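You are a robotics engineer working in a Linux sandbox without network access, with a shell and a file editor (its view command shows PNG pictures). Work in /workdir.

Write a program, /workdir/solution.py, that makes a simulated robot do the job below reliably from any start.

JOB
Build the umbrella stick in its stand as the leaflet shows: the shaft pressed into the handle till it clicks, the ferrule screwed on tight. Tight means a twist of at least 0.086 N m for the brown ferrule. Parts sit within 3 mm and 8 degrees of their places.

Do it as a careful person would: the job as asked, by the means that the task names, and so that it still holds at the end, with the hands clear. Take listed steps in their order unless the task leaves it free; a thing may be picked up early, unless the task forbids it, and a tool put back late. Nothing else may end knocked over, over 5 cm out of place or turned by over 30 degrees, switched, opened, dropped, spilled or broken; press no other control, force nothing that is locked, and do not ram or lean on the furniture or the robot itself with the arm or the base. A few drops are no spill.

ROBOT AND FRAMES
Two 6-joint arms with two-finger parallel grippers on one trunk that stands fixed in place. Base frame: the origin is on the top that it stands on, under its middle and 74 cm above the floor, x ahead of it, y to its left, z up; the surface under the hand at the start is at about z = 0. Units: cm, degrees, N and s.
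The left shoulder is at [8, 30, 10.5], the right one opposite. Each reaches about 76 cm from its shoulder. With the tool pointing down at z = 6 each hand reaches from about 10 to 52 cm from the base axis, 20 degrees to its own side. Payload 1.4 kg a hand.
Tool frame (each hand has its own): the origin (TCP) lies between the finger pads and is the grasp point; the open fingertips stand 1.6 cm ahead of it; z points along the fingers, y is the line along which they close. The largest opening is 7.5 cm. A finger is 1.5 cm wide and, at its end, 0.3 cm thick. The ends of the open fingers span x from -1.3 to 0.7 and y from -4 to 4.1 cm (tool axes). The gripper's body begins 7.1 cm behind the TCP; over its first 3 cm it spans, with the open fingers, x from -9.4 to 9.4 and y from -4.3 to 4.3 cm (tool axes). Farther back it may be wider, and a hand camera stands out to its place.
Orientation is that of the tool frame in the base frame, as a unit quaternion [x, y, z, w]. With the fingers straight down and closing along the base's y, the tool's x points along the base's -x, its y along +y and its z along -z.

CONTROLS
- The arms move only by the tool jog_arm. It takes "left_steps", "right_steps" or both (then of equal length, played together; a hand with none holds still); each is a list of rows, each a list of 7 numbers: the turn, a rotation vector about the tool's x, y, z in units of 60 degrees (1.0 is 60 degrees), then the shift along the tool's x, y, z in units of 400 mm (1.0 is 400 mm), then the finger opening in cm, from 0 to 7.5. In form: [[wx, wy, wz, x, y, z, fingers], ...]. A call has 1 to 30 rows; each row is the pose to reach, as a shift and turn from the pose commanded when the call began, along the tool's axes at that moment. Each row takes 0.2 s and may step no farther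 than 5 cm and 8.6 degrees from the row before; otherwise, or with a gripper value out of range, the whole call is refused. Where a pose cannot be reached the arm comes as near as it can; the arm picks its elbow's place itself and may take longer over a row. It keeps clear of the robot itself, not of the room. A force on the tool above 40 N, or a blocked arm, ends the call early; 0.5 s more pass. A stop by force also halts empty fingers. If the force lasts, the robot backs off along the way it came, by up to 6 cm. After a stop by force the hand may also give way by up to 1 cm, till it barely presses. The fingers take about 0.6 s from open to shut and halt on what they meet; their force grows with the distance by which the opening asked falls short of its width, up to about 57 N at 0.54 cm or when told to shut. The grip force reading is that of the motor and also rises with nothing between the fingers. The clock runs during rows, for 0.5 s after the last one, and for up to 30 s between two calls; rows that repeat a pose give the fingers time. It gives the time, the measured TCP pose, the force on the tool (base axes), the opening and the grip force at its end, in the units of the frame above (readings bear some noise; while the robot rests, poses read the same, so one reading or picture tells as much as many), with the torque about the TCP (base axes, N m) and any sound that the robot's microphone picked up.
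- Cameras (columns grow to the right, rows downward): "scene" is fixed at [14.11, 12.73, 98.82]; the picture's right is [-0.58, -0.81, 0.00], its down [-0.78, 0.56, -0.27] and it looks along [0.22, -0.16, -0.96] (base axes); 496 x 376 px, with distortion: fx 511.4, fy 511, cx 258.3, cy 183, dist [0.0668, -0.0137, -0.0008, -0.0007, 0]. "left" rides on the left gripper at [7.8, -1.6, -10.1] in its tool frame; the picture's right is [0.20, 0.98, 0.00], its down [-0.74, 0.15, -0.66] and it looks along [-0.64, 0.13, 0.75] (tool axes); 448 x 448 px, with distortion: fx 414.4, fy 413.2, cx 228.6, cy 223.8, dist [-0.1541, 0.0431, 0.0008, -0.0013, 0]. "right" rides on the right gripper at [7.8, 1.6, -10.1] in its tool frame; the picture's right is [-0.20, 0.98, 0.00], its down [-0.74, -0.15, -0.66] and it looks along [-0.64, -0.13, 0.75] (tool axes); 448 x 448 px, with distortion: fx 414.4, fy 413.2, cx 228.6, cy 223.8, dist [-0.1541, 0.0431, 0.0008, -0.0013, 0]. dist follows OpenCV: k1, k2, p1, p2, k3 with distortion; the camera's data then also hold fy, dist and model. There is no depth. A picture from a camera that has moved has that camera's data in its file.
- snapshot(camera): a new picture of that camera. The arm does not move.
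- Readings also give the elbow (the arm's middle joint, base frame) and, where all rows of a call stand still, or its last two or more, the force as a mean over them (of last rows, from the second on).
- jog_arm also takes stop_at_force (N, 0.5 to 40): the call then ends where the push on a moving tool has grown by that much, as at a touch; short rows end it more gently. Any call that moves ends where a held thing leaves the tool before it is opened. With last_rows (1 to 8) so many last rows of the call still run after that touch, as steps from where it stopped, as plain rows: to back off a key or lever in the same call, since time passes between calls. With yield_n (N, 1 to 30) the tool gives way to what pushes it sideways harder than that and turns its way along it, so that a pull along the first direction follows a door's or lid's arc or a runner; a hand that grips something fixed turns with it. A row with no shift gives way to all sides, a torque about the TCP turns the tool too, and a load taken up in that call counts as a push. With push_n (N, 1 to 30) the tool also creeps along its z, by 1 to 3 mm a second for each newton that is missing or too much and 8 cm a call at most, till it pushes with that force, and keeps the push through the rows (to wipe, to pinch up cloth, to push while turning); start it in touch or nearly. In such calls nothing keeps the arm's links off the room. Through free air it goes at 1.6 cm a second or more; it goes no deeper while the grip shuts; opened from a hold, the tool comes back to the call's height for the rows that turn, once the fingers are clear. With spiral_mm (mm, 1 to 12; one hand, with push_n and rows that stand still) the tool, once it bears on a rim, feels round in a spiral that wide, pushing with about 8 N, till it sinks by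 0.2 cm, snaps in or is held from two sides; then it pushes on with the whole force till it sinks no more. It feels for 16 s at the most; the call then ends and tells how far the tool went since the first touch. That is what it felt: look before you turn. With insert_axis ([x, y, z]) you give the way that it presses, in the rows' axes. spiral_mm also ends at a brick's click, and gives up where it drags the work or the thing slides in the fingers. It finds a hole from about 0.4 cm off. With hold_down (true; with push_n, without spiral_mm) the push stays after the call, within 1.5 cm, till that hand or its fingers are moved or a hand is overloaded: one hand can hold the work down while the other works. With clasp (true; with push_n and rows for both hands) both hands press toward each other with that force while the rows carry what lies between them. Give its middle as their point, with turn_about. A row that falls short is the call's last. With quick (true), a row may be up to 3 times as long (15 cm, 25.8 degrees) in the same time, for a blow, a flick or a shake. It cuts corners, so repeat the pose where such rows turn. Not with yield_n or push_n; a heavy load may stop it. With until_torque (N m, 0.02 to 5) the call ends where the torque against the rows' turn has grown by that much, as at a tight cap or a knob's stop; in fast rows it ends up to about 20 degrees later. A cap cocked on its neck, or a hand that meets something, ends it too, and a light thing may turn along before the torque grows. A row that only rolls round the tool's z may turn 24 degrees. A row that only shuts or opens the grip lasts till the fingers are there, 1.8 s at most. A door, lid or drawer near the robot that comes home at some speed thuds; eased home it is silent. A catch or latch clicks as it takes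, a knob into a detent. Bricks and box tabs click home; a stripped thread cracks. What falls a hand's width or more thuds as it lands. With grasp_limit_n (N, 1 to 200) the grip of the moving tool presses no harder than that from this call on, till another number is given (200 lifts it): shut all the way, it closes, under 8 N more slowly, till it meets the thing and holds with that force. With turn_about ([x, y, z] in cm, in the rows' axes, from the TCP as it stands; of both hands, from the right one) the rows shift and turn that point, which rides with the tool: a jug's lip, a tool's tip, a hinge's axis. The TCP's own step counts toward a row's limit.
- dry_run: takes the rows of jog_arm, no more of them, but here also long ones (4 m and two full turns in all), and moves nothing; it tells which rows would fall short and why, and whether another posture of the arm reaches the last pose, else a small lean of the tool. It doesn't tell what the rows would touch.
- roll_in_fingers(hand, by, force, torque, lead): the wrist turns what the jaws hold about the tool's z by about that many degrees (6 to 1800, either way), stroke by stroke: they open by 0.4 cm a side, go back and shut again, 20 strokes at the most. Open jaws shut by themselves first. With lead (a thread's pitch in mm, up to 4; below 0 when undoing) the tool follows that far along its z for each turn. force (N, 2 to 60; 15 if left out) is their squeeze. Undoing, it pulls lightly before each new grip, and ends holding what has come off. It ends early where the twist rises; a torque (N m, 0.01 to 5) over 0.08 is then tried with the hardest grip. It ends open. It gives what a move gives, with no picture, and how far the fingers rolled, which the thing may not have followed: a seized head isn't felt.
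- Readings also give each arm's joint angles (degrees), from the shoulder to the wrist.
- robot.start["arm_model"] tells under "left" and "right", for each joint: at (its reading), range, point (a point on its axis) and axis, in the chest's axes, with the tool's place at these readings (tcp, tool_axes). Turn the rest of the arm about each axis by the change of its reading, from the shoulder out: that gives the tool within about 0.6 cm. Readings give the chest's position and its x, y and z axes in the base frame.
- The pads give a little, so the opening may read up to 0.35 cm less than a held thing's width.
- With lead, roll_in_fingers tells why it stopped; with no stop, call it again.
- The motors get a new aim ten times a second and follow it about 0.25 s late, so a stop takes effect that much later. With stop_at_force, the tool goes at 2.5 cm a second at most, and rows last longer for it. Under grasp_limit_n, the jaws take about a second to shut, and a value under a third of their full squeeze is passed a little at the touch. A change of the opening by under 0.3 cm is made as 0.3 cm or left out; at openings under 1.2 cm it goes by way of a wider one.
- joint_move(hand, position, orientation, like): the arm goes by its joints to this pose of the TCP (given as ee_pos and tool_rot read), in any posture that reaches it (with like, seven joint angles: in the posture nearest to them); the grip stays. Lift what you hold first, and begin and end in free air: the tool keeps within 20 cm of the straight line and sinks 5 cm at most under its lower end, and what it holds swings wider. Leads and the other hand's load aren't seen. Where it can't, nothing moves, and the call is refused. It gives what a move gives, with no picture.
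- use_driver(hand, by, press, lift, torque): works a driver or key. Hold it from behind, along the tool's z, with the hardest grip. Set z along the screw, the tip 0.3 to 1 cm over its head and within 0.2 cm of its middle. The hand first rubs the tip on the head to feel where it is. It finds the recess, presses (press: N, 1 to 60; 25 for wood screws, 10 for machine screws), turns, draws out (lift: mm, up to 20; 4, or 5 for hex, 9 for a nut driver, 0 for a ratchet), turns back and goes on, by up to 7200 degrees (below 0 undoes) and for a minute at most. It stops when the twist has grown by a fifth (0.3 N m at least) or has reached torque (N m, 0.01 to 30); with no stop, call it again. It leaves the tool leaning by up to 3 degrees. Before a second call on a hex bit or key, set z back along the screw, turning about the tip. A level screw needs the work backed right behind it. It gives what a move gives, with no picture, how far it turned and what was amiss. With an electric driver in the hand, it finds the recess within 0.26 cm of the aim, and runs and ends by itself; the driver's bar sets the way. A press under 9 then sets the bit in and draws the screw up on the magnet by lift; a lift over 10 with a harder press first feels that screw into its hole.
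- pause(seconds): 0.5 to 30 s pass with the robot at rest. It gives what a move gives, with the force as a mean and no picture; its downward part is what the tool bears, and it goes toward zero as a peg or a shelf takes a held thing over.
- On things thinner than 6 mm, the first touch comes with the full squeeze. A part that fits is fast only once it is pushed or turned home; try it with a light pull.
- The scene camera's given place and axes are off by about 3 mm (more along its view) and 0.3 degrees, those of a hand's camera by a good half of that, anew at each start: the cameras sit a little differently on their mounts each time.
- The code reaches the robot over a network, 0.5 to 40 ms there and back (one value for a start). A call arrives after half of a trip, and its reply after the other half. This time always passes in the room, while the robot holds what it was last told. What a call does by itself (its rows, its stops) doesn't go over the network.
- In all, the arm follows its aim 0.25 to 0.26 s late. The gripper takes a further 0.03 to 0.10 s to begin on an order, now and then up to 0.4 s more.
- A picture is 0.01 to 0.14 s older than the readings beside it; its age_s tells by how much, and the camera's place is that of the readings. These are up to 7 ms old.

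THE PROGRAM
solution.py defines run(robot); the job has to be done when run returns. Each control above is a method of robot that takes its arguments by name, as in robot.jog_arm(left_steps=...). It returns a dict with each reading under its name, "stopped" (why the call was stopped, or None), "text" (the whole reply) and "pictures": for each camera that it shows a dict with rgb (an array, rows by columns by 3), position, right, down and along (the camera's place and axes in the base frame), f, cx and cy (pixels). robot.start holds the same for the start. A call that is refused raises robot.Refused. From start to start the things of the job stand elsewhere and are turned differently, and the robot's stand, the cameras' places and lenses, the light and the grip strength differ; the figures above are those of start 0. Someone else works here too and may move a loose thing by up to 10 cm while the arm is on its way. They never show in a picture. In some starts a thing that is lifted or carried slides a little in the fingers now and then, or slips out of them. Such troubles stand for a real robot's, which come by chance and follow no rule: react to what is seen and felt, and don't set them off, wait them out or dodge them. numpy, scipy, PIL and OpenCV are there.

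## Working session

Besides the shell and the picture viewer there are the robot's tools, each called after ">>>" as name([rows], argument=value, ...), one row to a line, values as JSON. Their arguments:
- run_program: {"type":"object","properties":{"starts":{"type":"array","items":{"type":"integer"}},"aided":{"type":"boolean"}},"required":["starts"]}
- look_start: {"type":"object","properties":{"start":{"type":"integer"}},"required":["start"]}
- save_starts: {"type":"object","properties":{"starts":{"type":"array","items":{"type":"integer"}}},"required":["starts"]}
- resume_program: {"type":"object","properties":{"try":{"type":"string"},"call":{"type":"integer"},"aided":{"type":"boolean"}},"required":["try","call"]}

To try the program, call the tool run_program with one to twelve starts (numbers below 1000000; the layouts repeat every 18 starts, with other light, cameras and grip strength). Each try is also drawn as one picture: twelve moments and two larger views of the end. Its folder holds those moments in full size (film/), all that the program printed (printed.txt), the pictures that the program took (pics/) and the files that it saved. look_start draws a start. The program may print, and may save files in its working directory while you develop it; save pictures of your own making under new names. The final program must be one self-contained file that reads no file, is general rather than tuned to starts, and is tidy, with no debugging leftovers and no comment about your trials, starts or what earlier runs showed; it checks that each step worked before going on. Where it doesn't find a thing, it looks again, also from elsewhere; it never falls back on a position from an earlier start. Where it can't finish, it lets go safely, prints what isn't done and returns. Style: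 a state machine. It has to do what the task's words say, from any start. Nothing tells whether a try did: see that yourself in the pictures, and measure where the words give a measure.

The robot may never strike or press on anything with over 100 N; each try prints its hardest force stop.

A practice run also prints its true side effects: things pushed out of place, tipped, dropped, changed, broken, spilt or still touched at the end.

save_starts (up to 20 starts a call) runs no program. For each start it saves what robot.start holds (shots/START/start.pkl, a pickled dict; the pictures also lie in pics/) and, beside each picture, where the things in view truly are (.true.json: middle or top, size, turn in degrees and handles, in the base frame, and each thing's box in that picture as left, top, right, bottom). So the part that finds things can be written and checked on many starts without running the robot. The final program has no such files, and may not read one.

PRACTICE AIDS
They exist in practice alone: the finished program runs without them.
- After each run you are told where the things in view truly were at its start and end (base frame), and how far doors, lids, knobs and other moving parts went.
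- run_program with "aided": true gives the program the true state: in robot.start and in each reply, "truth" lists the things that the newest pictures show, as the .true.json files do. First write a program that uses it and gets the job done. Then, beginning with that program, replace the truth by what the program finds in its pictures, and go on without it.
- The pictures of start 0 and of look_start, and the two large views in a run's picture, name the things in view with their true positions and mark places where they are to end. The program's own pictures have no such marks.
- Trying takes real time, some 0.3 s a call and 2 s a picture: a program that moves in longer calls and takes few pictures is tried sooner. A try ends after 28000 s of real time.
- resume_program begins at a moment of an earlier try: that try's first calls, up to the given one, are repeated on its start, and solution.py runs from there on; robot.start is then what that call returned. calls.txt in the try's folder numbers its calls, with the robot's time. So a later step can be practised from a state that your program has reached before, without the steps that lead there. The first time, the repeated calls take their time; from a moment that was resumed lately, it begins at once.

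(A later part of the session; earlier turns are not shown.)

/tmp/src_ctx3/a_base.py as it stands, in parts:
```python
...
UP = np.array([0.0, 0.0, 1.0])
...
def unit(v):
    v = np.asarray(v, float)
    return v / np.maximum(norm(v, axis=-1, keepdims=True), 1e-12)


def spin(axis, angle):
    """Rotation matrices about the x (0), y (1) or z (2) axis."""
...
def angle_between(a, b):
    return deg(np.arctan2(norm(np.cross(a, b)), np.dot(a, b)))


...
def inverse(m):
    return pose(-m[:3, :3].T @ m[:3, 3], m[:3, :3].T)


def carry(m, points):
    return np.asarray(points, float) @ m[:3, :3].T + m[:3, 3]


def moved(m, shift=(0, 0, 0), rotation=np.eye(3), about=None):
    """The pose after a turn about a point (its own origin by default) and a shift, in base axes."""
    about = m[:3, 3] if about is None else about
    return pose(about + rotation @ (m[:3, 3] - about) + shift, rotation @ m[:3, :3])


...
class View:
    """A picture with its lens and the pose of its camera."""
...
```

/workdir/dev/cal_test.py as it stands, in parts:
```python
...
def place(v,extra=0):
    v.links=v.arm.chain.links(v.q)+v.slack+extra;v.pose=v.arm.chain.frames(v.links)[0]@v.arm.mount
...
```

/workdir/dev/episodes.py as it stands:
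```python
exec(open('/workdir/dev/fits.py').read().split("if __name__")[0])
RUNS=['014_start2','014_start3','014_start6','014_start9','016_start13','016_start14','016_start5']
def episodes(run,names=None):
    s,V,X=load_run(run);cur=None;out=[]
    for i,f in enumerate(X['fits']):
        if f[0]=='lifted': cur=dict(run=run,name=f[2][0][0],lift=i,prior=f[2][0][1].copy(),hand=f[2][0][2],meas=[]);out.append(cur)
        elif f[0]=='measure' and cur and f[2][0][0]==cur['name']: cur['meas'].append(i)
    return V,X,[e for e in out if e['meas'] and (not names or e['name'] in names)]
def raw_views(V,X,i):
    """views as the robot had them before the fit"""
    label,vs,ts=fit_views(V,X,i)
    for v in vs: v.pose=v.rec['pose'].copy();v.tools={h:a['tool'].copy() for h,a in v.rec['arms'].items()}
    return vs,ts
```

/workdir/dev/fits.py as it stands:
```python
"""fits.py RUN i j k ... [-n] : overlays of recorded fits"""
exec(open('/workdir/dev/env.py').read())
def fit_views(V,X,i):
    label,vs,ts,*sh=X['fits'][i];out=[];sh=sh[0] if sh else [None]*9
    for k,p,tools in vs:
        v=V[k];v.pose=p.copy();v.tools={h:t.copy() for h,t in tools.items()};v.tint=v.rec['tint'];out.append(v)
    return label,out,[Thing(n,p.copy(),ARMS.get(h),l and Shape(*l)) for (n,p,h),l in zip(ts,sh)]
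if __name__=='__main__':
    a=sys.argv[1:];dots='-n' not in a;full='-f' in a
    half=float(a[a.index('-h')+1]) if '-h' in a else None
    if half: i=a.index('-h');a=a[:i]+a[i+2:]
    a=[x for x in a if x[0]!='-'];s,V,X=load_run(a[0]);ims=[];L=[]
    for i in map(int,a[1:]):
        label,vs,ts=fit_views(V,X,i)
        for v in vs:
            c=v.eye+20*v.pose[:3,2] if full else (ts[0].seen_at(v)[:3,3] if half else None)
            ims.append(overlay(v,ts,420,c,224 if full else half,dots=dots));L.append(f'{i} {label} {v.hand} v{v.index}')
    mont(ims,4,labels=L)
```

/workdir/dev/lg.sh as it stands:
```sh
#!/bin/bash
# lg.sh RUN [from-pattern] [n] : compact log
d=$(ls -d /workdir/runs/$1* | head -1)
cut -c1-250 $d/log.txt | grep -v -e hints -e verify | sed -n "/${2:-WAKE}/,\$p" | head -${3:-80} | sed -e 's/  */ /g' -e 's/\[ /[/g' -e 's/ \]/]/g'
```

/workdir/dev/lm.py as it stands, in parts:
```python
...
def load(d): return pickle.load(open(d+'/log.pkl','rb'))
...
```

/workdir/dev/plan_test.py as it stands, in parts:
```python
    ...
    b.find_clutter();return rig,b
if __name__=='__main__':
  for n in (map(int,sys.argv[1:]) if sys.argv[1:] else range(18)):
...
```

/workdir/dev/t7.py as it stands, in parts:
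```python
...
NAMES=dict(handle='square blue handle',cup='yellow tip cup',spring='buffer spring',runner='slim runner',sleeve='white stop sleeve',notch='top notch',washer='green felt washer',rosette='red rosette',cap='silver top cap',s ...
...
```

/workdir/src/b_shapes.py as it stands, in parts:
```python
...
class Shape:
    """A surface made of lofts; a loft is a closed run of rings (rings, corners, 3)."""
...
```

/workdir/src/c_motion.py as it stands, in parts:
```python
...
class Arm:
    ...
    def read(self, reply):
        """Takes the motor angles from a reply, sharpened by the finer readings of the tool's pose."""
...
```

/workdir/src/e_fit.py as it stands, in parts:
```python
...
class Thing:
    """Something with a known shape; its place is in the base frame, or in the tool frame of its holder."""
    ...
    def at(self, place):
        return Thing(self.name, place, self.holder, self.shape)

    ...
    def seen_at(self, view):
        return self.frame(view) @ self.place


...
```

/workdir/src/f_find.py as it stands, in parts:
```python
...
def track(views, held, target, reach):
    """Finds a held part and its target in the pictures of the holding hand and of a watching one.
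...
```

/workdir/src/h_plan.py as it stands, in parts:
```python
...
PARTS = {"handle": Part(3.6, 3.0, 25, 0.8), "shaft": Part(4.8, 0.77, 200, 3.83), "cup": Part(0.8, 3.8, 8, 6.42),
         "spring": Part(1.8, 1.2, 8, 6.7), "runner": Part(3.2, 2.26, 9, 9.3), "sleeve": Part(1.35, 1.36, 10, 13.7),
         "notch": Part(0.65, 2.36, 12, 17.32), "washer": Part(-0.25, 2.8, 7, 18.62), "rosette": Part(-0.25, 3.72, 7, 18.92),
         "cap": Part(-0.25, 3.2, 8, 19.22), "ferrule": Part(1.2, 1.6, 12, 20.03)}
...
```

>>> run_program(starts=[25,31,32,18,22,26], aided=true)

```text
start 25: the program ran to its end; ended at 1416 s after 1033 calls; force stops 0; side effects: none; picture: runs/017_start25/film.png
truly, at the start (base frame, cm): square blue handle middle [34.9, 15.6, 2.4], turned 165.0 degrees; yellow tip cup middle [22.7, -8.1, 1.8], turned -160.0 degrees; buffer spring middle [20.9, 8.4, 1.3], turned 108.0 degrees; slim runner middle [49.2, -19.3, 2.2], turned -174.0 degrees; white stop sleeve middle [45.0, 3.2, 1.1], turned 115.0 degrees; top notch middle [29.9, 7.5, 0.8], turned 171.0 degrees; green felt washer middle [32.5, -7.0, 2.1], turned -78.0 degrees; red rosette middle [28.4, 26.7, 2.1], turned -106.0 degrees; silver top cap middle [21.0, -15.6, 2.3], turned -78.0 degrees; short shaft middle [40.9, 23.2, 9.7], turned -106.0 degrees; brown ferrule middle [40.9, -6.5, 1.9], turned 28.0 degrees; red upper shell middle [40.8, -31.0, 1.8], turned -90.0 degrees; teal upper shell middle [40.8, -25.5, 1.8], turned -90.0 degrees; yellow upper shell middle [40.8, -36.5, 1.8], turned -90.0 degrees; shell board middle [35.0, -31.0, 0.5], turned -90.0 degrees; yellow lower shell middle [29.6, -25.5, 1.7], turned -90.0 degrees
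truly, at the end (base frame, cm): square blue handle middle [35.0, 4.5, 3.6], turned 90.0 degrees; yellow tip cup middle [35.0, 4.5, 7.3], turned -164.0 degrees; buffer spring middle [35.1, 4.5, 8.0], turned 99.0 degrees; slim runner middle [35.0, 4.5, 11.5], turned -130.0 degrees; white stop sleeve middle [35.0, 4.5, 14.8], turned 131.0 degrees; green felt washer middle [35.0, 4.5, 18.8], turned -61.0 degrees; red rosette middle [24.8, 7.8, 0.2], turned 26.0 degrees; silver top cap middle [24.3, 16.3, 0.4], turned 153.0 degrees; short shaft middle [35.0, 4.5, 12.6], turned -107.0 degrees; brown ferrule middle [40.9, -6.5, 1.9], turned 28.0 degrees; red lower shell middle [29.6, -36.5, 1.7], turned -90.0 degrees; teal lower shell middle [29.6, -31.0, 1.7], turned -90.0 degrees; yellow upper shell middle [40.8, -36.5, 1.8], turned -90.0 degrees; shell board middle [35.0, -31.0, 0.5], turned -90.0 degrees; yellow lower shell middle [29.6, -25.5, 1.7], turned -90.0 degrees; red upper shell middle [40.8, -31.0, 1.8], turned -90.0 degrees
Handle: it sits in the fingers so that it cannot be brought to the stand.
Rosette: a straight move is out of reach.
Rosette: it is not to be seen on the stand.
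Cap: a straight move is out of reach.
Cap: it is not to be seen on the stand.
Cap: no hand can get at it.
Cap: no hand can get at it.
Cap: a move ended early: out of reach.
Cap: no hand can get at it.
Cap: a move ended early: out of reach.
Not done: the cap is not on the stick; the ferrule is not on the stick; the rosette was let go on the stick but not seen there.

start 31: the program ran to its end; ended at 1179 s after 712 calls; force stops 0; side effects: none; picture: runs/017_start31/film.png
truly, at the start (base frame, cm): square blue handle middle [29.4, 27.5, 2.8], turned 146.0 degrees; yellow tip cup middle [32.2, 4.1, 1.7], turned -14.0 degrees; buffer spring middle [39.8, -0.5, 1.3], turned 72.0 degrees; slim runner middle [23.6, -5.7, 1.0], turned 107.0 degrees; white stop sleeve middle [43.1, -25.0, 1.1], turned -176.0 degrees; top notch middle [38.1, 24.1, 0.7], turned -65.0 degrees; green felt washer middle [38.3, -12.6, 2.1], turned -87.0 degrees; red rosette middle [23.5, 17.5, 2.1], turned -90.0 degrees; silver top cap middle [25.6, -19.2, 2.3], turned -87.0 degrees; short shaft middle [36.5, 17.5, 9.7], turned -90.0 degrees; brown ferrule middle [36.8, -4.4, 1.9], turned -179.0 degrees; teal upper shell middle [35.8, -30.5, 1.8], turned -90.0 degrees; red upper shell middle [35.8, -36.0, 1.8], turned -90.0 degrees; yellow upper shell middle [35.8, -41.5, 1.8], turned -90.0 degrees; shell board middle [30.0, -36.0, 0.5], turned -90.0 degrees; yellow lower shell middle [24.6, -30.5, 1.7], turned -90.0 degrees
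truly, at the end (base frame, cm): square blue handle middle [30.0, -0.5, 3.6], turned 94.0 degrees; yellow tip cup middle [30.0, -0.5, 7.3], turned 35.0 degrees; slim runner middle [30.0, -0.5, 11.5], turned -149.0 degrees; red rosette middle [30.0, -0.5, 19.0], turned -125.0 degrees; silver top cap middle [30.0, -0.5, 19.6], turned -88.0 degrees; brown ferrule middle [30.0, -0.5, 21.9], turned 159.0 degrees; red lower shell middle [24.6, -41.5, 1.7], turned -90.0 degrees; teal lower shell middle [24.6, -36.0, 1.7], turned -90.0 degrees; yellow upper shell middle [35.8, -41.5, 1.8], turned -90.0 degrees; shell board middle [30.0, -36.0, 0.5], turned -90.0 degrees; yellow lower shell middle [24.6, -30.5, 1.7], turned -90.0 degrees; red upper shell middle [35.8, -36.0, 1.8], turned -90.0 degrees; teal upper shell middle [35.8, -30.5, 1.8], turned -90.0 degrees; peg board middle [31.9, -15.9, 1.1], turned -87.0 degrees; peg board middle [29.9, 14.5, 2.0], turned -90.0 degrees; handle leaflet middle [58.4, -57.5, 13.3], turned -90.0 degrees
Ferrule: twist 0.14 N m.
The umbrella stick is built.

start 32: the program ran to its end; ended at 1189 s after 768 calls; force stops 0; side effects: none; picture: runs/017_start32/film.png
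truly, at the start (base frame, cm): square blue handle middle [43.9, 2.5, 2.8], turned -35.0 degrees; yellow tip cup middle [13.8, -15.1, 0.9], turned -89.0 degrees; buffer spring middle [46.0, 8.6, 1.3], turned -69.0 degrees; slim runner middle [18.1, 2.6, 2.2], turned -33.0 degrees; white stop sleeve middle [41.8, -3.0, 1.1], turned 133.0 degrees; top notch middle [30.3, 9.7, 1.0], turned -3.0 degrees; green felt washer middle [43.4, -10.9, 2.1], turned -95.0 degrees; red rosette middle [26.1, 25.5, 2.1], turned -74.0 degrees; silver top cap middle [29.9, -15.8, 2.3], turned -95.0 degrees; short shaft middle [38.6, 29.0, 9.7], turned -74.0 degrees; brown ferrule middle [15.0, -7.4, 1.9], turned -61.0 degrees; red upper shell middle [40.8, -31.0, 1.8], turned -90.0 degrees; teal upper shell middle [40.8, -25.5, 1.8], turned -90.0 degrees; yellow upper shell middle [40.8, -36.5, 1.8], turned -90.0 degrees; shell board middle [35.0, -31.0, 0.5], turned -90.0 degrees; peg board middle [33.1, 24.4, 2.0], turned -74.0 degrees
truly, at the end (base frame, cm): square blue handle middle [35.0, 4.5, 3.6], turned 4.0 degrees; yellow tip cup middle [35.0, 4.5, 7.3], turned -41.0 degrees; buffer spring middle [35.0, 4.5, 8.0], turned -92.0 degrees; slim runner middle [35.1, 4.5, 11.5], turned -42.0 degrees; white stop sleeve middle [35.0, 4.5, 14.8], turned 154.0 degrees; top notch middle [35.0, 4.5, 18.0], turned -95.0 degrees; green felt washer middle [35.0, 4.5, 18.8], turned -102.0 degrees; red rosette middle [35.0, 4.5, 19.0], turned -110.0 degrees; silver top cap middle [35.0, 4.5, 19.6], turned -92.0 degrees; short shaft middle [35.0, 4.5, 12.6], turned -79.0 degrees; brown ferrule middle [35.0, 4.5, 21.9], turned -67.0 degrees; red lower shell middle [29.6, -36.5, 1.7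], turned -90.0 degrees; teal lower shell middle [29.6, -31.0, 1.7], turned -90.0 degrees; yellow upper shell middle [40.8, -36.5, 1.8], turned -90.0 degrees; shell board middle [35.0, -31.0, 0.5], turned -90.0 degrees; yellow lower shell middle [29.6, -25.5, 1.7], turned -90.0 degrees
Ferrule: twist 0.15 N m.
The umbrella stick is built.

start 18: the program ran to its end; ended at 1183 s after 779 calls; force stops 0; side effects: none; picture: runs/017_start18/film.png
truly, at the start (base frame, cm): square blue handle middle [47.9, 10.1, 2.8], turned -24.0 degrees; yellow tip cup middle [28.5, 8.6, 0.9], turned -40.0 degrees; buffer spring middle [49.4, 28.4, 1.3], turned -7.0 degrees; slim runner middle [18.6, 1.3, 2.2], turned -62.0 degrees; white stop sleeve middle [11.2, -12.3, 1.1], turned -56.0 degrees; top notch middle [37.5, 19.2, 1.6], turned 34.0 degrees; green felt washer middle [45.3, -7.0, 2.1], turned -83.0 degrees; red rosette middle [26.0, 23.5, 2.1], turned -92.0 degrees; silver top cap middle [33.2, -14.6, 2.3], turned -83.0 degrees; short shaft middle [39.0, 23.0, 9.7], turned -92.0 degrees; brown ferrule middle [42.9, 7.5, 1.9], turned 154.0 degrees; red upper shell middle [40.8, -31.0, 1.8], turned -90.0 degrees; teal upper shell middle [40.8, -25.5, 1.8], turned -90.0 degrees; yellow upper shell middle [40.8, -36.5, 1.8], turned -90.0 degrees; shell board middle [35.0, -31.0, 0.5], turned -90.0 degrees; teal lower shell middle [29.6, -31.0, 1.7], turned -90.0 degrees
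truly, at the end (base frame, cm): square blue handle middle [35.0, 4.5, 3.6], turned 2.0 degrees; yellow tip cup middle [35.0, 4.5, 7.3], turned -34.0 degrees; slim runner middle [35.1, 4.4, 11.5], turned -73.0 degrees; white stop sleeve middle [35.0, 4.5, 14.8], turned -5.0 degrees; top notch middle [35.0, 4.5, 18.0], turned -11.0 degrees; green felt washer middle [35.1, 4.5, 18.8], turned -77.0 degrees; red rosette middle [35.0, 4.5, 19.0], turned -125.0 degrees; silver top cap middle [35.0, 4.5, 19.6], turned -77.0 degrees; short shaft middle [35.0, 4.5, 12.6], turned -89.0 degrees; brown ferrule middle [35.0, 4.5, 21.9], turned 133.0 degrees; red lower shell middle [29.6, -36.5, 1.7], turned -90.0 degrees; teal lower shell middle [29.6, -31.0, 1.7], turned -90.0 degrees; yellow lower shell middle [29.6, -25.5, 1.7], turned -90.0 degrees; shell board middle [35.0, -31.0, 0.5], turned -90.0 degrees; yellow upper shell middle [40.8, -36.5, 1.8], turned -90.0 degrees; red upper shell middle [40.8, -31.0, 1.8], turned -90.0 degrees
Ferrule: twist 0.15 N m.
The umbrella stick is built.

start 22: the program ran to its end; ended at 1244 s after 732 calls; force stops 0; side effects: none; picture: runs/017_start22/film.png
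truly, at the start (base frame, cm): square blue handle middle [49.2, -15.2, 2.8], turned -52.0 degrees; yellow tip cup middle [46.3, 6.6, 0.9], turned -35.0 degrees; buffer spring middle [13.3, 16.7, 1.3], turned 123.0 degrees; slim runner middle [35.9, 0.6, 3.0], turned 163.0 degrees; white stop sleeve middle [10.8, -3.2, 1.1], turned 64.0 degrees; top notch middle [20.3, 2.0, 0.7], turned -49.0 degrees; green felt washer middle [41.5, -7.5, 2.1], turned -90.0 degrees; red rosette middle [34.7, 25.3, 2.1], turned -94.0 degrees; silver top cap middle [28.5, -13.5, 2.3], turned -90.0 degrees; short shaft middle [47.6, 24.3, 9.7], turned -94.0 degrees; brown ferrule middle [28.1, 9.2, 1.9], turned -43.0 degrees; red upper shell middle [40.8, -31.0, 1.8], turned -90.0 degrees; teal upper shell middle [40.8, -25.5, 1.8], turned -90.0 degrees; peg board middle [40.9, 21.8, 2.0], turned -94.0 degrees; yellow upper shell middle [40.8, -36.5, 1.8], turned -90.0 degrees; shell board middle [35.0, -31.0, 0.5], turned -90.0 degrees
truly, at the end (base frame, cm): square blue handle middle [35.0, 4.5, 3.6], turned 3.0 degrees; yellow tip cup middle [35.0, 4.5, 7.3], turned -48.0 degrees; buffer spring middle [35.1, 4.5, 8.0], turned 89.0 degrees; slim runner middle [35.0, 4.5, 11.5], turned 122.0 degrees; white stop sleeve middle [35.0, 4.5, 14.8], turned 30.0 degrees; red rosette middle [35.0, 4.5, 19.0], turned -130.0 degrees; silver top cap middle [35.0, 4.5, 19.6], turned -96.0 degrees; brown ferrule middle [35.0, 4.5, 21.9], turned -98.0 degrees; teal lower shell middle [29.6, -31.0, 1.7], turned -90.0 degrees; yellow upper shell middle [40.8, -36.5, 1.8], turned -90.0 degrees; shell board middle [35.0, -31.0, 0.5], turned -90.0 degrees; yellow lower shell middle [29.6, -25.5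, 1.7], turned -90.0 degrees; red upper shell middle [40.8, -31.0, 1.8], turned -90.0 degrees; teal upper shell middle [40.8, -25.5, 1.8], turned -90.0 degrees; peg board middle [40.8, 21.8, 2.0], turned -94.0 degrees; button board middle [35.0, -74.0, 1.0], turned -90.0 degrees
Ferrule: twist 0.17 N m.
The umbrella stick is built.

start 26: the program ran to its end; ended at 1300 s after 798 calls; force stops 0; side effects: none; picture: runs/017_start26/film.png
truly, at the start (base frame, cm): square blue handle middle [39.0, 30.1, 2.8], turned -107.0 degrees; yellow tip cup middle [19.1, -3.0, 0.9], turned -143.0 degrees; buffer spring middle [12.6, 14.6, 1.3], turned -178.0 degrees; slim runner middle [47.5, 19.8, 2.2], turned -7.0 degrees; white stop sleeve middle [19.5, 12.8, 1.1], turned -67.0 degrees; top notch middle [46.7, 6.6, 0.7], turned -157.0 degrees; green felt washer middle [44.8, -9.1, 2.1], turned -90.0 degrees; red rosette middle [27.2, 22.0, 2.1], turned -92.0 degrees; silver top cap middle [31.8, -15.0, 2.3], turned -90.0 degrees; short shaft middle [40.2, 21.5, 9.7], turned -92.0 degrees; brown ferrule middle [37.6, -0.2, 2.7], turned -45.0 degrees; red upper shell middle [40.8, -31.0, 1.8], turned -90.0 degrees; teal upper shell middle [40.8, -25.5, 1.8], turned -90.0 degrees; yellow upper shell middle [40.8, -36.5, 1.8], turned -90.0 degrees; shell board middle [35.0, -31.0, 0.5], turned -90.0 degrees; teal lower shell middle [29.6, -31.0, 1.7], turned -90.0 degrees
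truly, at the end (base frame, cm): square blue handle middle [35.0, 4.5, 3.6], turned -86.0 degrees; yellow tip cup middle [35.0, 4.5, 7.3], turned -109.0 degrees; slim runner middle [35.0, 4.5, 11.5], turned -28.0 degrees; red rosette middle [35.0, 4.5, 19.0], turned -127.0 degrees; silver top cap middle [35.0, 4.5, 19.6], turned -93.0 degrees; brown ferrule middle [35.0, 4.5, 21.9], turned -155.0 degrees; red lower shell middle [29.6, -36.5, 1.7], turned -90.0 degrees; teal lower shell middle [29.6, -31.0, 1.7], turned -90.0 degrees; yellow upper shell middle [40.8, -36.5, 1.8], turned -90.0 degrees; shell board middle [35.0, -31.0, 0.5], turned -90.0 degrees; yellow lower shell middle [29.6, -25.5, 1.7], turned -90.0 degrees; red upper shell middle [40.8, -31.0, 1.8], turned -90.0 degrees; teal upper shell middle [40.8, -25.5, 1.8], turned -90.0 degrees; peg board middle [33.5, 18.7, 2.0], turned -92.0 degrees; button board middle [35.0, -74.0, 1.0], turned -90.0 degrees; peg board middle [38.2, -12.0, 1.1], turned -90.0 degrees
Ferrule: twist 0.18 N m.
The umbrella stick is built.
```

```bash
head -40 /tmp/top.log | cut -c1-110; cd /workdir; dev/lg.sh 017_start25 "== PICK rosette" 75 | cut -c1-210
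```

```text
15:07:06
%Cpu(s):  0.0 us,  2.3 sy,  0.0 ni, 93.2 id,  2.3 wa,  0.0 hi,  0.0 si,  2.3 st 
MiB Mem :   3984.7 total,   3204.2 free,    447.8 used,    559.5 buff/cache     
10013 agent     20   0    8484   5580   3320 R   4.9   0.1   0:00.01 top
    1 root      10 -10   66136  14000   9928 S   0.0   0.3   1:16.51 process_a+
    2 root      20   0       0      0      0 S   0.0   0.0   0:00.01 kthreadd
    3 root      20   0       0      0      0 S   0.0   0.0   0:00.00 pool_work+
    4 root       0 -20       0      0      0 I   0.0   0.0   0:00.00 kworker/R+
    5 root       0 -20       0      0      0 I   0.0   0.0   0:00.00 kworker/R+
    6 root       0 -20       0      0      0 I   0.0   0.0   0:00.00 kworker/R+
    7 root       0 -20       0      0      0 I   0.0   0.0   0:00.00 kworker/R+
15:09:07
%Cpu(s):  7.3 us,  9.8 sy,  0.0 ni, 70.7 id,  0.0 wa,  0.0 hi,  0.0 si, 12.2 st 
MiB Mem :   3984.7 total,   2936.9 free,    736.7 used,    537.9 buff/cache     
10030 agent     20   0  497332 116440  51152 S  19.8   2.9   0:01.90 python3.13
    1 root      10 -10   74512  20680   9928 S   4.9   0.5   1:17.19 process_a+
 2965 root      20   0       0      0      0 I   4.9   0.0   0:28.18 kdamond.0
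10027 agent     20   0   19012  15268   8716 S   4.9   0.4   0:00.18 python3.13
    2 root      20   0       0      0      0 S   0.0   0.0   0:00.01 kthreadd
    3 root      20   0       0      0      0 S   0.0   0.0   0:00.00 pool_work+
    4 root       0 -20       0      0      0 I   0.0   0.0   0:00.00 kworker/R+
    5 root       0 -20       0      0      0 I   0.0   0.0   0:00.00 kworker/R+
15:11:07
%Cpu(s):100.0 us,  0.0 sy,  0.0 ni,  0.0 id,  0.0 wa,  0.0 hi,  0.0 si,  0.0 st 
MiB Mem :   3984.7 total,   2399.6 free,   1300.7 used,    511.3 buff/cache     
10050 agent     20   0  593764 221712  54896 R  64.3   5.4   0:14.31 python3.13
10074 agent     20   0  538768 166252  54584 R  54.4   4.1   0:08.18 python3.13
10066 agent     20   0  538208 165768  54648 R  49.5   4.1   0:07.97 python3.13
10054 agent     20   0  589664 217604  54896 R  24.7   5.3   0:13.11 python3.13
    1 root      10 -10   73788  20052   9928 S   0.0   0.5   1:18.33 process_a+
    2 root      20   0       0      0      0 S   0.0   0.0   0:00.01 kthreadd
    3 root      20   0       0      0      0 S   0.0   0.0   0:00.00 pool_work+
    4 root       0 -20       0      0      0 I   0.0   0.0   0:00.00 kworker/R+
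15:13:07
%Cpu(s):  7.3 us,  2.4 sy,  0.0 ni, 90.2 id,  0.0 wa,  0.0 hi,  0.0 si,  0.0 st 
MiB Mem :   3984.7 total,   1972.0 free,   1704.4 used,    535.2 buff/cache     
10030 agent     20   0  653192 281884  55944 R   9.9   6.9   0:25.04 python3.13
    1 root      10 -10   74016  20308   9928 S   5.0   0.5   1:19.30 process_a+
    2 root      20   0       0      0      0 S   0.0   0.0   0:00.01 kthreadd
    3 root      20   0       0      0      0 S   0.0   0.0   0:00.00 pool_work+
[599 869s] == PICK rosette
[599 869s] grasp right True lean 38 world 38 az 68 open 5.4 [29.75 25.73 1.89]
[603 880s] glance 105 0.78 [0.21 -0.08 0.06] [0. -0. 0.21] <28.4 26.7 2.1 t0 y-106>
[605 882s] glance 106 0.78 [0.02 -0.02 -0.01] [0. -0. 0.91] <28.4 26.7 2.1 t0 y-106>
[612 890s] gripped 3.71 6.3
[614 894s] lifted 107 3.71 0.56 <28.3 26.6 7.2 t0 y-106>
[614 894s] == THREAD rosette
[618 902s] measure 108 [0.54 0.48 0.41 0.37 0.31 0.39 0.28 0.35] held [0.21 -0.09 0.03] 0.6 target [0.27 0.09 0.12] [0.3 0.1] [0.3 0.6 0.8 0.4] rel [-0.51 -0.08 22.93] tilt 0.9 <34.4 4.5 23.4 t1 y-126>
[621 905s] measure 109 [0.53 0.49 0.4 0.4 0.4 0.44 0.3 0.34] held [0.02 -0.01 -0.02] 0.1 target [-0.05 -0.04 0.] [0.5 0.1] [0.2 0.6 0.8 0.5] rel [0.01 0.09 21.84] tilt 0.9 <34.9 4.7 22.3 t1 y-126>
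[621 905s] settle 0 3.2
[629 912s] settle 8 4.6
[631 912s] measure 110 [0.54 0.49 0.43 0.38 0.38 0.42 0.29 0.29] held [0.03 -0. -0.03] 0.1 target [-0.19 0.13 -0.01] [1.1 0.1] [0.2 0.6 0.7 0.3] rel [0.23 -0.04 21.74] tilt 1.2 <35.2 4.5 22.2 t1 y-127>
[631 912s] settle 0 4.3
[638 918s] measure 111 [0.48 0.52 0.41 0.37 0.37 0.32 0.29 0.31] held [-0.47 0.04 0.11] -1.1 target [0.01 -0.13 0.05] [0.9 0.2] [0.8 0.6 0.5 0.4] rel [0.2 0.45 21.77] tilt 1.8 <34.8 4.6 22.1 t2 y-127>
[638 918s] settle 0 7.6
[642 921s] measure 112 [0.57 0.54 0.35 0.39 0.42 0.37 0.3 0.33] held [-0. 0.01 0.01] -0.2 target [0.22 -0.25 -0.01] [0.7 0.3] [0.7 0.6 0.4 0.4] rel [-0.3 0.21 21.68] tilt 1.2 <34.3 4.3 22.0 t2 y-126>
[642 921s] settle 0 4.2
[647 924s] measure 113 [0.58 0.52 0.4 0.39 0.38 0.37 0.3 0.35] held [-0.03 0.01 0.04] 0.0 target [-0.17 0.11 0.05] [0.6 0.4] [0.7 0.6 0.4 0.5] rel [0.13 -0.11 21.63] tilt 0.6 <34.7 3.9 22.0 t1 y-127>
[647 924s] settle 0 2.0
[652 930s] sank 1.12 dq [-0.02 1.17 -0.19 -0.58 -0. -0.03] [-3.3 -4.8 -0.3]
[654 930s] measure 114 [0.48 0.46 0.42 0.35 0.36 0.4 0.32 0.33] held [0.04 -0.02 -0.06] -3.4 target [0.13 0.32 -0.05] [1.1 1.] [0.7 0.6 0.4 0.4] rel [0.07 -0.08 21.08] tilt 3.0 <34.9 4.3 21.5 t1 y-127>
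[654 930s] enter 0 depth 0.25 beside 0.11
[657 934s] measure 115 [0.56 0.53 0.38 0.36 0.37 0.37 0.3 0.36] held [0.02 0.03 -0.01] -0.1 target [-0.07 0.1 0.06] [0.6 0.3] [0.7 0.6 0.5 0.5] rel [0.08 -0.01 21.7] tilt 0.3 <34.7 4.1 22.1 t1 y-127>
[657 934s] settle 0 2.8
[660 936s] measure 116 [0.56 0.51 0.38 0.39 0.4 0.4 0.3 0.35] held [-0.04 -0.01 0.04] -0.2 target [0. 0. -0.01] [0.6 0.4] [0.7 0.6 0.4 0.5] rel [-0.04 -0.05 21.62] tilt 0.3 <34.6 4.1 22.1 t1 y-126>
[661 938s] sank 1.14 dq [-0.01 1.11 -0.09 -0.61 -0. 0.01] [-3.5 -4. -0.7]
[663 938s] measure 117 [0.51 0.47 0.41 0.35 0.35 0.35 0.29 0.31] held [0.07 0.02 -0.11] -2.5 target [0.2 0.19 -0.07] [1.1 0.8] [0.7 0.6 0.5 0.4] rel [-0.03 0.02 21.07] tilt 2.6 <34.9 4.5 21.5 t1 y-126>
[663 938s] enter 1 depth 0.26 beside 0.03
[666 942s] measure 118 [0.54 0.5 0.38 0.36 0.38 0.39 0.29 0.36] held [-0.04 -0.01 0.05] -0.2 target [-0.01 0.04 0.03] [0.5 0.7] [0.6 0.7 0.4 0.4] rel [0.17 0.02 21.74] tilt 0.1 <34.8 4.2 22.1 t1 y-127>
[666 942s] settle 0 4.4
[672 947s] measure 119 [0.54 0.49 0.36 0.34 0.4 0.33 0.28 0.32] held [-0.01 0. 0.01] -0.3 target [0.08 -0.11 0.01] [0.5 0.7] [0.6 0.7 0.4 0.4] rel [-0.12 -0.03 21.66] tilt 0.3 <34.5 4.2 22.1 t2 y-126>
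[672 947s] settle 0 1.5
[675 948s] measure 120 [0.54 0.51 0.36 0.37 0.39 0.33 0.3 0.3] held [-0.02 -0. 0.03] 0.1 target [-0.07 0.05 0.02] [0.5 0.7] [0.6 0.7 0.5 0.4] rel [0.05 -0.1 21.65] tilt 0.3 <34.7 4.1 22.1 t2 y-127>
[675 948s] settle 0 1.3
[683 954s] measure 121 [0.52 0.48 0.37 0.37 0.38 0.34 0.27 0.29] held [-0.06 0. 0.08] -0.3 target [-0. 0.03 -0.] [0.5 0.7] [0.6 0.6 0.5 0.4] rel [0.01 -0.11 21.68] tilt 0.3 <34.6 4.0 22.2 t2 y-127>
[684 956s] sank 1.2 dq [-0.06 1.29 -0.27 -0.16 -0.12 -0.01] [-1.7 -2.2 -0.4]
[686 956s] measure 122 [0.54 0.52 0.39 0.36 0.34 0.33 0.33 0.29] held [0.22 0.01 -0.31] -1.0 target [0.19 0.16 -0.23] [0.5 1.] [0.6 0.7 0.6 0.5] rel [-0.16 -0.26 21.26] tilt 0.3 <34.8 4.3 21.5 t1 y-126>
[686 956s] enter 2 depth 0.07 beside 0.31
[689 959s] measure 123 [0.55 0.51 0.39 0.37 0.39 0.4 0.3 0.42] held [-0.07 -0. 0.1] -0.4 target [0.06 -0.04 0.03] [0.4 0.7] [0.6 0.6 0.6 0.5] rel [0.07 0.25 21.77] tilt 0.4 <34.8 4.6 22.2 t1 y-127>
[689 959s] settle 0 4.6
[697 965s] measure 124 [0.55 0.52 0.38 0.32 0.39 0.35 0.29 0.38] held [0. 0. 0.] 0.1 target [0.02 -0.04 0.01] [0.3 0.6] [0.6 0.6 0.6 0.4] rel [-0.04 0.03 21.62] tilt 0.6 <34.7 4.3 22.0 t2 y-127>
[698 967s] sank 1.14 dq [0.08 1.27 -0.5 -0.26 0.01 0.] [-2.1 -4. 0.2]
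[700 967s] measure 125 [0.47 0.47 0.43 0.35 0.39 0.36 0.32 0.39] held [0.36 0. 0.05] 0.6 target [0.22 0.29 -0.18] [0.7 1.3] [0.2 0.6 0.6 0.4] rel [-0.19 -0.13 20.89] tilt 1.0 <35.0 4.7 21.5 t2 y-127>
[700 967s] enter 3 depth 0.44 beside 0.23
[701 972s] lowered 20.72 for 19.72 [0.37 0.62]
[703 972s] measure 126 [0.46 0.42 0.47 0.34 0.37 0.29 0.33 0.33] held [-0.03 0.05 -0.34] -8.2 target [0.51 0.65 -0.13] [1.4 1.8] [0.4 0.6 0.8 0.4] rel [-0.25 -0.15 21.13] tilt 12.7 <35.3 5.1 21.5 t6 y-126>
[703 972s] TROUBLE a straight move is out of reach 
[703 972s] == RECOVER rosette
[706 982s] == CHECK rosette
[708 982s] on stand 18.92 [0. 0.19] 127 <34.9 4.4 21.2 t46 y-117> <35.0 4.5 3.6 t0 y90>
[711 985s] on stand 18.92 [0.25] 128 <34.9 4.4 21.2 t46 y-117> <35.0 4.5 3.6 t0 y90>
[713 988s] on stand 18.92 [0.21] 129 <34.9 4.4 21.2 t46 y-117> <35.0 4.5 3.6 t0 y90>
[715 993s] on stand 19.52 [0.25 0.17 0.16] 130 <34.9 4.4 21.2 t46 y-117> <35.0 4.5 3.6 t0 y90>
[715 993s] on stand 20.02 [0.3 0.33 0.19] 131 <34.9 4.4 21.2 t46 y-117> <35.0 4.5 3.6 t0 y90>
[715 993s] on stand 20.52 [0.26 0.31 0.17] 132 <34.9 4.4 21.2 t46 y-117> <35.0 4.5 3.6 t0 y90>
[715 993s] on stand 21.02 [0.25 0.32 0.19] 133 <34.9 4.4 21.2 t46 y-117> <35.0 4.5 3.6 t0 y90>
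[715 993s] on stand 21.52 [0.3 0.26 0.2] 134 <34.9 4.4 21.2 t46 y-117> <35.0 4.5 3.6 t0 y90>
[715 993s] TROUBLE it is not to be seen on the stand 
[715 993s] == RECOVER rosette
[716 995s] == FIND rosette
[779 1140s] == NEXT rosette
[779 1140s] == PICK cap
[779 1140s] grasp left True lean 38 world 38 az -76 open 4.9 [20.72 -16.1 1.87]
[784 1153s] glance 135 0.43 [-0.2 -0.05 -0.03] [0. 0. -1.76] <21.0 -15.6 2.3 t0 y-78>
[786 1155s] glance 136 0.42 [-0. 0.01 -0.02] [0. 0. 0.58] <21.0 -15.6 2.3 t0 y-78>
[790 1160s] gripped 3.15 11.6
[792 1164s] lifted 137 3.15 0.38 <20.8 -15.6 6.8 t1 y-78>
[792 1164s] == THREAD cap
[796 1172s] measure 138 [0.53 0.53 0.35 0.33 0.29 0.36 0.26 0.31] held [-0.36 -0.02 0.52] -0.7 target [0.2 -0.22 -0.04] [-0.1 -0.2] [0.8 0.2 0.5 0.5] rel [0.34 -0.22 23.37] tilt 1.0 <35.2 4.2 24.0 t0 y-43>
[799 1174s] measure 139 [0.66 0.61] held [0.05 -0.01 -0.05] 0.3 target [-0.03 0.14 -0.25] [-0.3 -0.3] [0.8 0.4 0.5 0.4] rel [0.05 -0.08 21.99] tilt 0.7 <35.0 4.4 22.4 t1 y-43>
[799 1174s] settle 0 4.4
[807 1182s] settle 8 6.8
[809 1182s] measure 140 [0.66 0.62] held [0.03 -0.01 -0.04] 0.4 target [0.14 -0.05 -0.01] [-0.2 -0.2] [0.7 0.5 0.3 0.4] rel [-0.08 -0.03 22.02] tilt 0.1 <35.0 4.4 22.4 t0 y-44>
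[809 1182s] settle 0 2.4
[817 1190s] settle 8 6.0
```

```bash
grep -A6 '^1[0-9]:' /tmp/top.log | grep -e '^1[0-9]:' -e Mem -e Cpu -e python | cut -c1-80 | awk '/^1[0-9]:/{printf "\n%s ",$1} /Cpu/{printf "us %s ",$2} /Mem/{printf "used %s ",$8} /python/{printf "[%s %dM %s] ",$1,$6/1024,$11}'; cd /workdir; ls -la --time-style=full-iso runs/017*/log.txt runs/017*/ck_00*SURVEY*; python3 dev/fits.py 017_start25 109 112 114 117 125 126 -h 75
```

```text
15:07:06 us 0.0 used 447.8 
15:09:07 us 7.3 used 736.7 [10030 113M 0:01.90] [10027 14M 0:00.18] 
15:11:07 us us, used 1300.7 [10050 216M 0:14.31] [10074 162M 0:08.18] [10066 161M 0:07.97] [10054 212M 0:13.11] 
15:13:07 us 7.3 used 1704.4 [10030 275M 0:25.04] 
15:15:07 us 0.0 used 1782.9 
15:17:07 us 85.4 used 1812.8 [10044 288M 0:35.01] [10050 290M 0:33.26] [10047 15M 0:01.69] 
15:19:08 us 0.0 used 1872.6 
15:21:08 us 4.9 used 1916.0 [10054 303M 0:39.81] [439 14M 1:52.25] [10051 15M 0:02.44] 
15:23:08 us 0.0 used 1977.7 
15:25:08 us 0.0 used 1987.6 
15:27:09 us 2.4 used 2020.3 
15:29:09 us 0.0 used 2047.2 [10063 15M 0:03.82] [10066 330M 0:43.71] 
15:31:09 us 0.0 used 2071.2 
15:33:09 us 17.1 used 2097.3 [10054 345M 0:56.64] [10051 15M 0:04.42] 
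15:35:09 us 0.0 used 2103.4 
15:37:10 us 4.8 used 2110.2 [10037 15M 0:04.05] [10044 325M 0:49.65] [10066 337M 0:46.02] 
15:39:10 us 0.0 used 2126.0 
15:41:10 us 4.8 used 2125.1 [439 14M 1:58.32] [10047 15M 0:04.48] [10050 339M 0:52.51] 
15:43:10 us 0.0 used 2126.8 
15:45:11 us 0.0 used 1564.7 
15:47:11 us 0.0 used 1564.8 [439 14M 2:00.14] 
15:49:11 us 0.0 used 1022.2 
15:51:11 us 0.0 used 657.9 
15:53:11 us 0.0 used 640.4 -rw-r--r-- 1 agent agent 12185 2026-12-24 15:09:23.081983512 +0000 runs/017_start18/ck_0007_SURVEY_None.pkl
-rw-r--r-- 1 agent agent 28216 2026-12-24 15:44:40.355340936 +0000 runs/017_start18/log.txt
-rw-r--r-- 1 agent agent 12185 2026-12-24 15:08:51.388568334 +0000 runs/017_start22/ck_0007_SURVEY_None.pkl
-rw-r--r-- 1 agent agent 26350 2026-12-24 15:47:23.088573829 +0000 runs/017_start22/log.txt
-rw-r--r-- 1 agent agent 12185 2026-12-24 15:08:50.031250239 +0000 runs/017_start25/ck_0007_SURVEY_None.pkl
-rw-r--r-- 1 agent agent 44491 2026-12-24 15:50:14.683355037 +0000 runs/017_start25/log.txt
-rw-r--r-- 1 agent agent 12185 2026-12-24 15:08:51.301552901 +0000 runs/017_start26/ck_0007_SURVEY_None.pkl
-rw-r--r-- 1 agent agent 30656 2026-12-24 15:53:08.027094378 +0000 runs/017_start26/log.txt
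-rw-r--r-- 1 agent agent 12185 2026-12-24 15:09:23.888903410 +0000 runs/017_start31/ck_0007_SURVEY_None.pkl
-rw-r--r-- 1 agent agent 26521 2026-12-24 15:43:23.774848919 +0000 runs/017_start31/log.txt
-rw-r--r-- 1 agent agent 12185 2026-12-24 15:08:46.363250084 +0000 runs/017_start32/ck_0007_SURVEY_None.pkl
-rw-r--r-- 1 agent agent 28858 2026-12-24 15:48:51.451351527 +0000 runs/017_start32/log.txt
```

View /workdir/v/a.png

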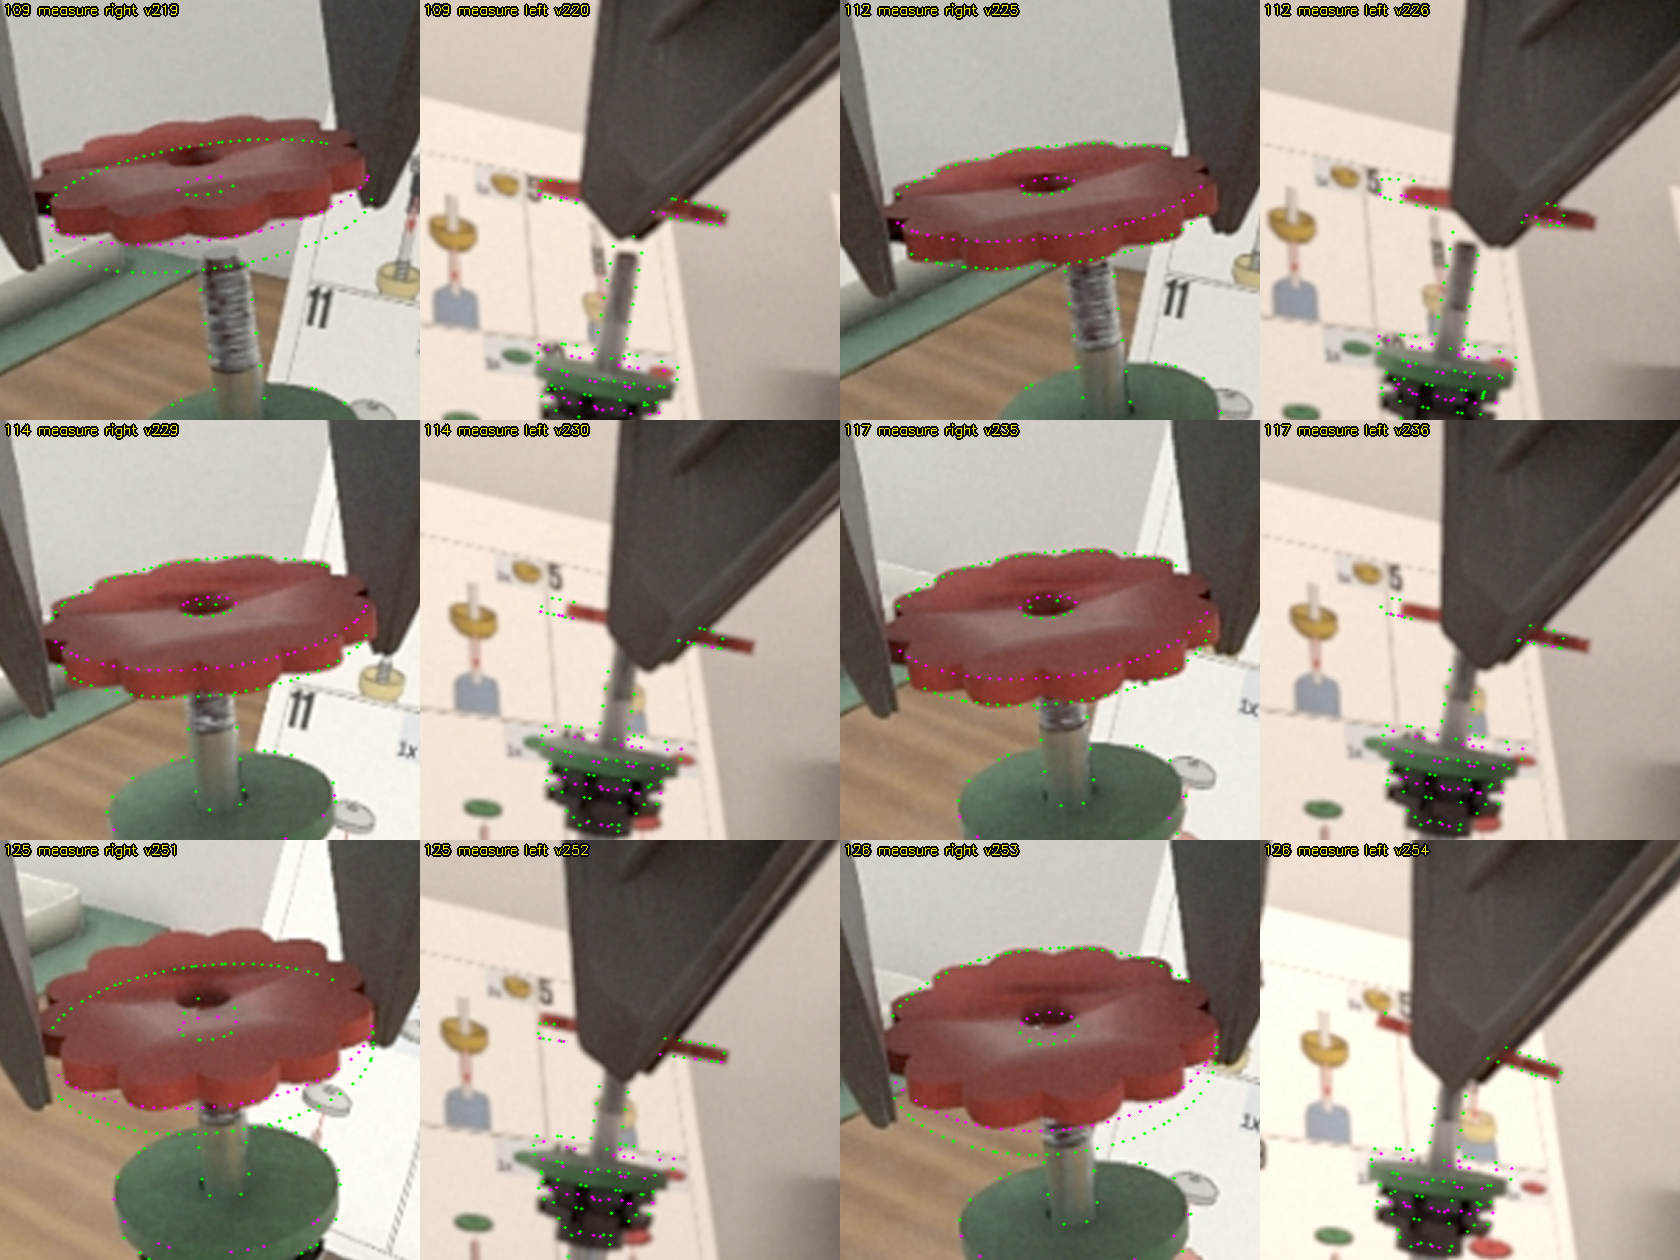

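```bash
cd /workdir; python3 - <<'E'
import pickle
s,V,X=pickle.load(open('runs/017_start25/views.pkl','rb'))
print([t for t in V[219]['truth'] if 'rosette' in t['name'] or 'shaft' in t['name'] or 'stand' in t['name']])
print([t['name'] for t in V[219]['truth']])
E
cat > dev/trk.py <<'E'
"""replays the tracker on the measures before the first sink; errors against the truth"""
exec(open('/workdir/dev/episodes.py').read())
import re
RUNS=[os.path.basename(d) for d in sorted(glob.glob('/workdir/runs/01[789]*')+glob.glob('/workdir/runs/02*'))]
CACHE='/tmp/trk_%s.pkl'
def episodes2(run):
    if os.path.exists(CACHE%run): return pickle.load(open(CACHE%run,'rb'))
    s,V,X=pickle.load(open(f'/workdir/runs/{run}/views.pkl','rb'));out=[];cur=None
    sunk=set();state=False
    for l in open(f'/workdir/runs/{run}/log.txt'):
        if '== ' in l: state=False
        if ' sank ' in l: state=True
        m=re.search(r'measure (\d+)',l)
        if m and state: sunk.add(int(m[1]))
    job=_U(open(glob.glob(f'/workdir/runs/{run}/ck_*NEXT_None*')[0],'rb')).load()[0];stand=job.bench.things['stand'].place
    ts=[t for v in V for t in v['truth'] or [] if t['name']==NAMES['handle'] and abs(t['centre'][2]-3.6)<.05 and t['tilt']==0]
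    if not ts: return []
    axis=np.median([t['centre'] for t in ts],0)[:2]
    for i,f in enumerate(X['fits']):
        if f[0]=='lifted': cur=dict(run=run,name=f[2][0][0],prior=f[2][0][1].copy(),hand=f[2][0][2],stand=stand,axis=axis,meas=[]);out.append(cur)
        elif f[0]=='measure' and cur and f[2][0][0]==cur['name']:
            cur['lofts']=f[3][1];cur['meas'].append(dict(i=i,sunk=i in sunk,views=[V[k] for k,_,_ in f[1]]))
    out=[e for e in out if e['meas']];pickle.dump(out,open(CACHE%run,'wb'));return out
def mkview(r):
    v=View(dict(r['pic'],rgb=cv2.imdecode(r['jpg'],1)));v.pose=r['pose'].copy();v.hand=r['hand'];v.arm=ARMS[v.hand];v.tint=r['tint'];v.rec=r
    v.tools={h:a['tool'].copy() for h,a in r['arms'].items()};v.openings={h:a['opening'] for h,a in r['arms'].items()};return v
def replay(e,step,upto=4,disturb=None,sunk=False):
    held=Thing(e['name'],e['prior'].copy(),ARMS[e['hand']]);target=Thing('stand',e['stand'].copy(),shape=Shape(*e['lofts']));res=[];state={}
    if disturb is not None: held.place=moved(held.place,disturb[:3],spin(1,disturb[3]),np.zeros(3));target.place=moved(target.place,disturb[4:7])
    for k,m in enumerate(e['meas'][:upto]):
        if m['sunk'] and not sunk: break
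        vs=[mkview(r) for r in m['views']];target.shape.middle=UP*carry(inverse(target.place),held.seen_at(vs[0])[:3,3])[2]
        info=step(vs,held,target,(.8,.6,.3)[min(k,2)],state)
        T=[t for r in m['views'] for t in r['truth'] or [] if t['name']==NAMES[e['name']]]
        if not T: continue
        P=held.seen_at(vs[0]);rel=carry(inverse(target.place),carry(P,held.shape.middle*(e['name']!='shaft')))
        est=target.place[:3,:3]@(rel*[1,1,0]);true=np.array(T[0]['centre']);err=est[:2]-(true[:2]-e['axis'])
        along=unit(np.cross(vs[0].tools[e['hand']][:3,1],UP))[:2]
        res.append(dict(i=m['i'],along=err@along,across=err@[-along[1],along[0]],z=rel[2]-true[2]+held.shape.middle[2]*(e['name']=='shaft'),tilt=angle_between(P[:3,2],UP)-T[0]['tilt'],vs=vs,things=[held.at(held.place),target.at(target.place)],info=info))
    return res
def default(vs,held,target,reach,state): return track(vs,held,target,reach,*([state] if track.__code__.co_argcount>4 else []))
def bench(step=default,names=None,disturbed=0,verbose=True):
    import multiprocessing as mp
    E=[e for r in RUNS for e in episodes2(r) if not names or e['name'] in names]
    global _work
    def _work(k):
        rng=np.random.default_rng(k);d=np.r_[rng.uniform(-.5,.5,3)*[1,0,1],rng.uniform(-8,8),rng.uniform(-.4,.4,3)*[1,1,.3]]*disturbed if disturbed else None
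        return [{a:b for a,b in r.items() if a not in('vs','things','info')} for r in replay(E[k],step,4,d)]
    with mp.Pool(2) as p: R=p.map(_work,range(len(E)))
    for n in PARTS:
        rows=[(e,r) for e,r in zip(E,R) if e['name']==n and len(r)>1]
        if not rows: continue
        A=np.array([[x['along'],x['across'],x['z'],x['tilt']] for e,r in rows for x in r[1:]])
        print(n.ljust(8),'mean',A.mean(0),'sd',A.std(0),'bad',[f"{e['run'][2:3]}/{e['run'][9:]}:{x['i']}({x['along']:.2f},{x['across']:.2f},{x['tilt']:.0f})" for e,r in rows for x in r[1:] if np.hypot(x['along'],x['across'])>(.35 if n=='shaft' else .19) or abs(x['tilt'])>3][:6] if verbose else '')
    return E,R
if __name__=='__main__' and sys.argv[0].endswith('trk.py'):
    t0=time.time();bench(names=[a for a in sys.argv[1:] if a in PARTS],disturbed='-d' in sys.argv);print(time.time()-t0)
E
sed -i 's/^if __name__/if __name__/' dev/trk.py; OMP_NUM_THREADS=1 OPENBLAS_NUM_THREADS=1 python3 dev/trk.py
```

```text
[{'name': 'red rosette', 'centre': [34.9, 4.7, 22.3], 'size': [3.8, 3.8, 0.3], 'yaw': -126.0, 'tilt': 1, 'foot_top_z': [22.1, 22.5]}, {'name': 'short shaft', 'centre': [35.0, 4.5, 12.6], 'size': [0.8, 0.8, 17.5], 'yaw': -109.0, 'tilt': 0, 'foot_top_z': [3.8, 21.3]}]
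['square blue handle', 'yellow tip cup', 'buffer spring', 'slim runner', 'white stop sleeve', 'top notch', 'green felt washer', 'red rosette', 'silver top cap', 'short shaft', 'brown ferrule', 'peg board', 'peg board', 'stick leaflet', 'teal upper shell', 'yellow lower shell']
handle   mean [ 0.07  0.02  0.09 -0.04] sd [0.05 0.03 0.04 0.39] bad []
shaft    mean [-0.12  0.01 -0.01 -0.13] sd [0.07 0.04 0.14 0.29] bad []
cup      mean [ 0.03  0.04 -0.    0.31] sd [0.04 0.04 0.02 0.47] bad []
spring   mean [ 0.01  0.02  0.   -0.11] sd [0.04 0.04 0.09 0.49] bad []
runner   mean [ 0.02 -0.03 -0.01  0.29] sd [0.02 0.04 0.04 0.49] bad []
sleeve   mean [-0.01 -0.   -0.04  0.2 ] sd [0.04 0.03 0.04 0.52] bad []
notch    mean [ 0.04  0.01  0.04 -0.58] sd [0.04 0.06 0.07 0.75] bad []
washer   mean [-0.07 -0.01 -0.03 -0.13] sd [0.15 0.06 0.03 0.27] bad ['7/25:99(-0.42,-0.11,-0)', '7/25:100(-0.38,-0.12,-0)']
rosette  mean [ 0.04  0.01 -0.07 -0.07] sd [0.15 0.06 0.11 0.31] bad ['7/18:96(-0.21,0.05,-0)', '7/25:111(0.54,-0.08,0)']
cap      mean [0.   0.   0.02 0.19] sd [0.07 0.05 0.03 0.47] bad ['7/25:141(-0.21,-0.17,0)']
ferrule  mean [ 0.   -0.04  0.02 -0.29] sd [0.04 0.06 0.03 0.44] bad []
22.895002365112305
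```

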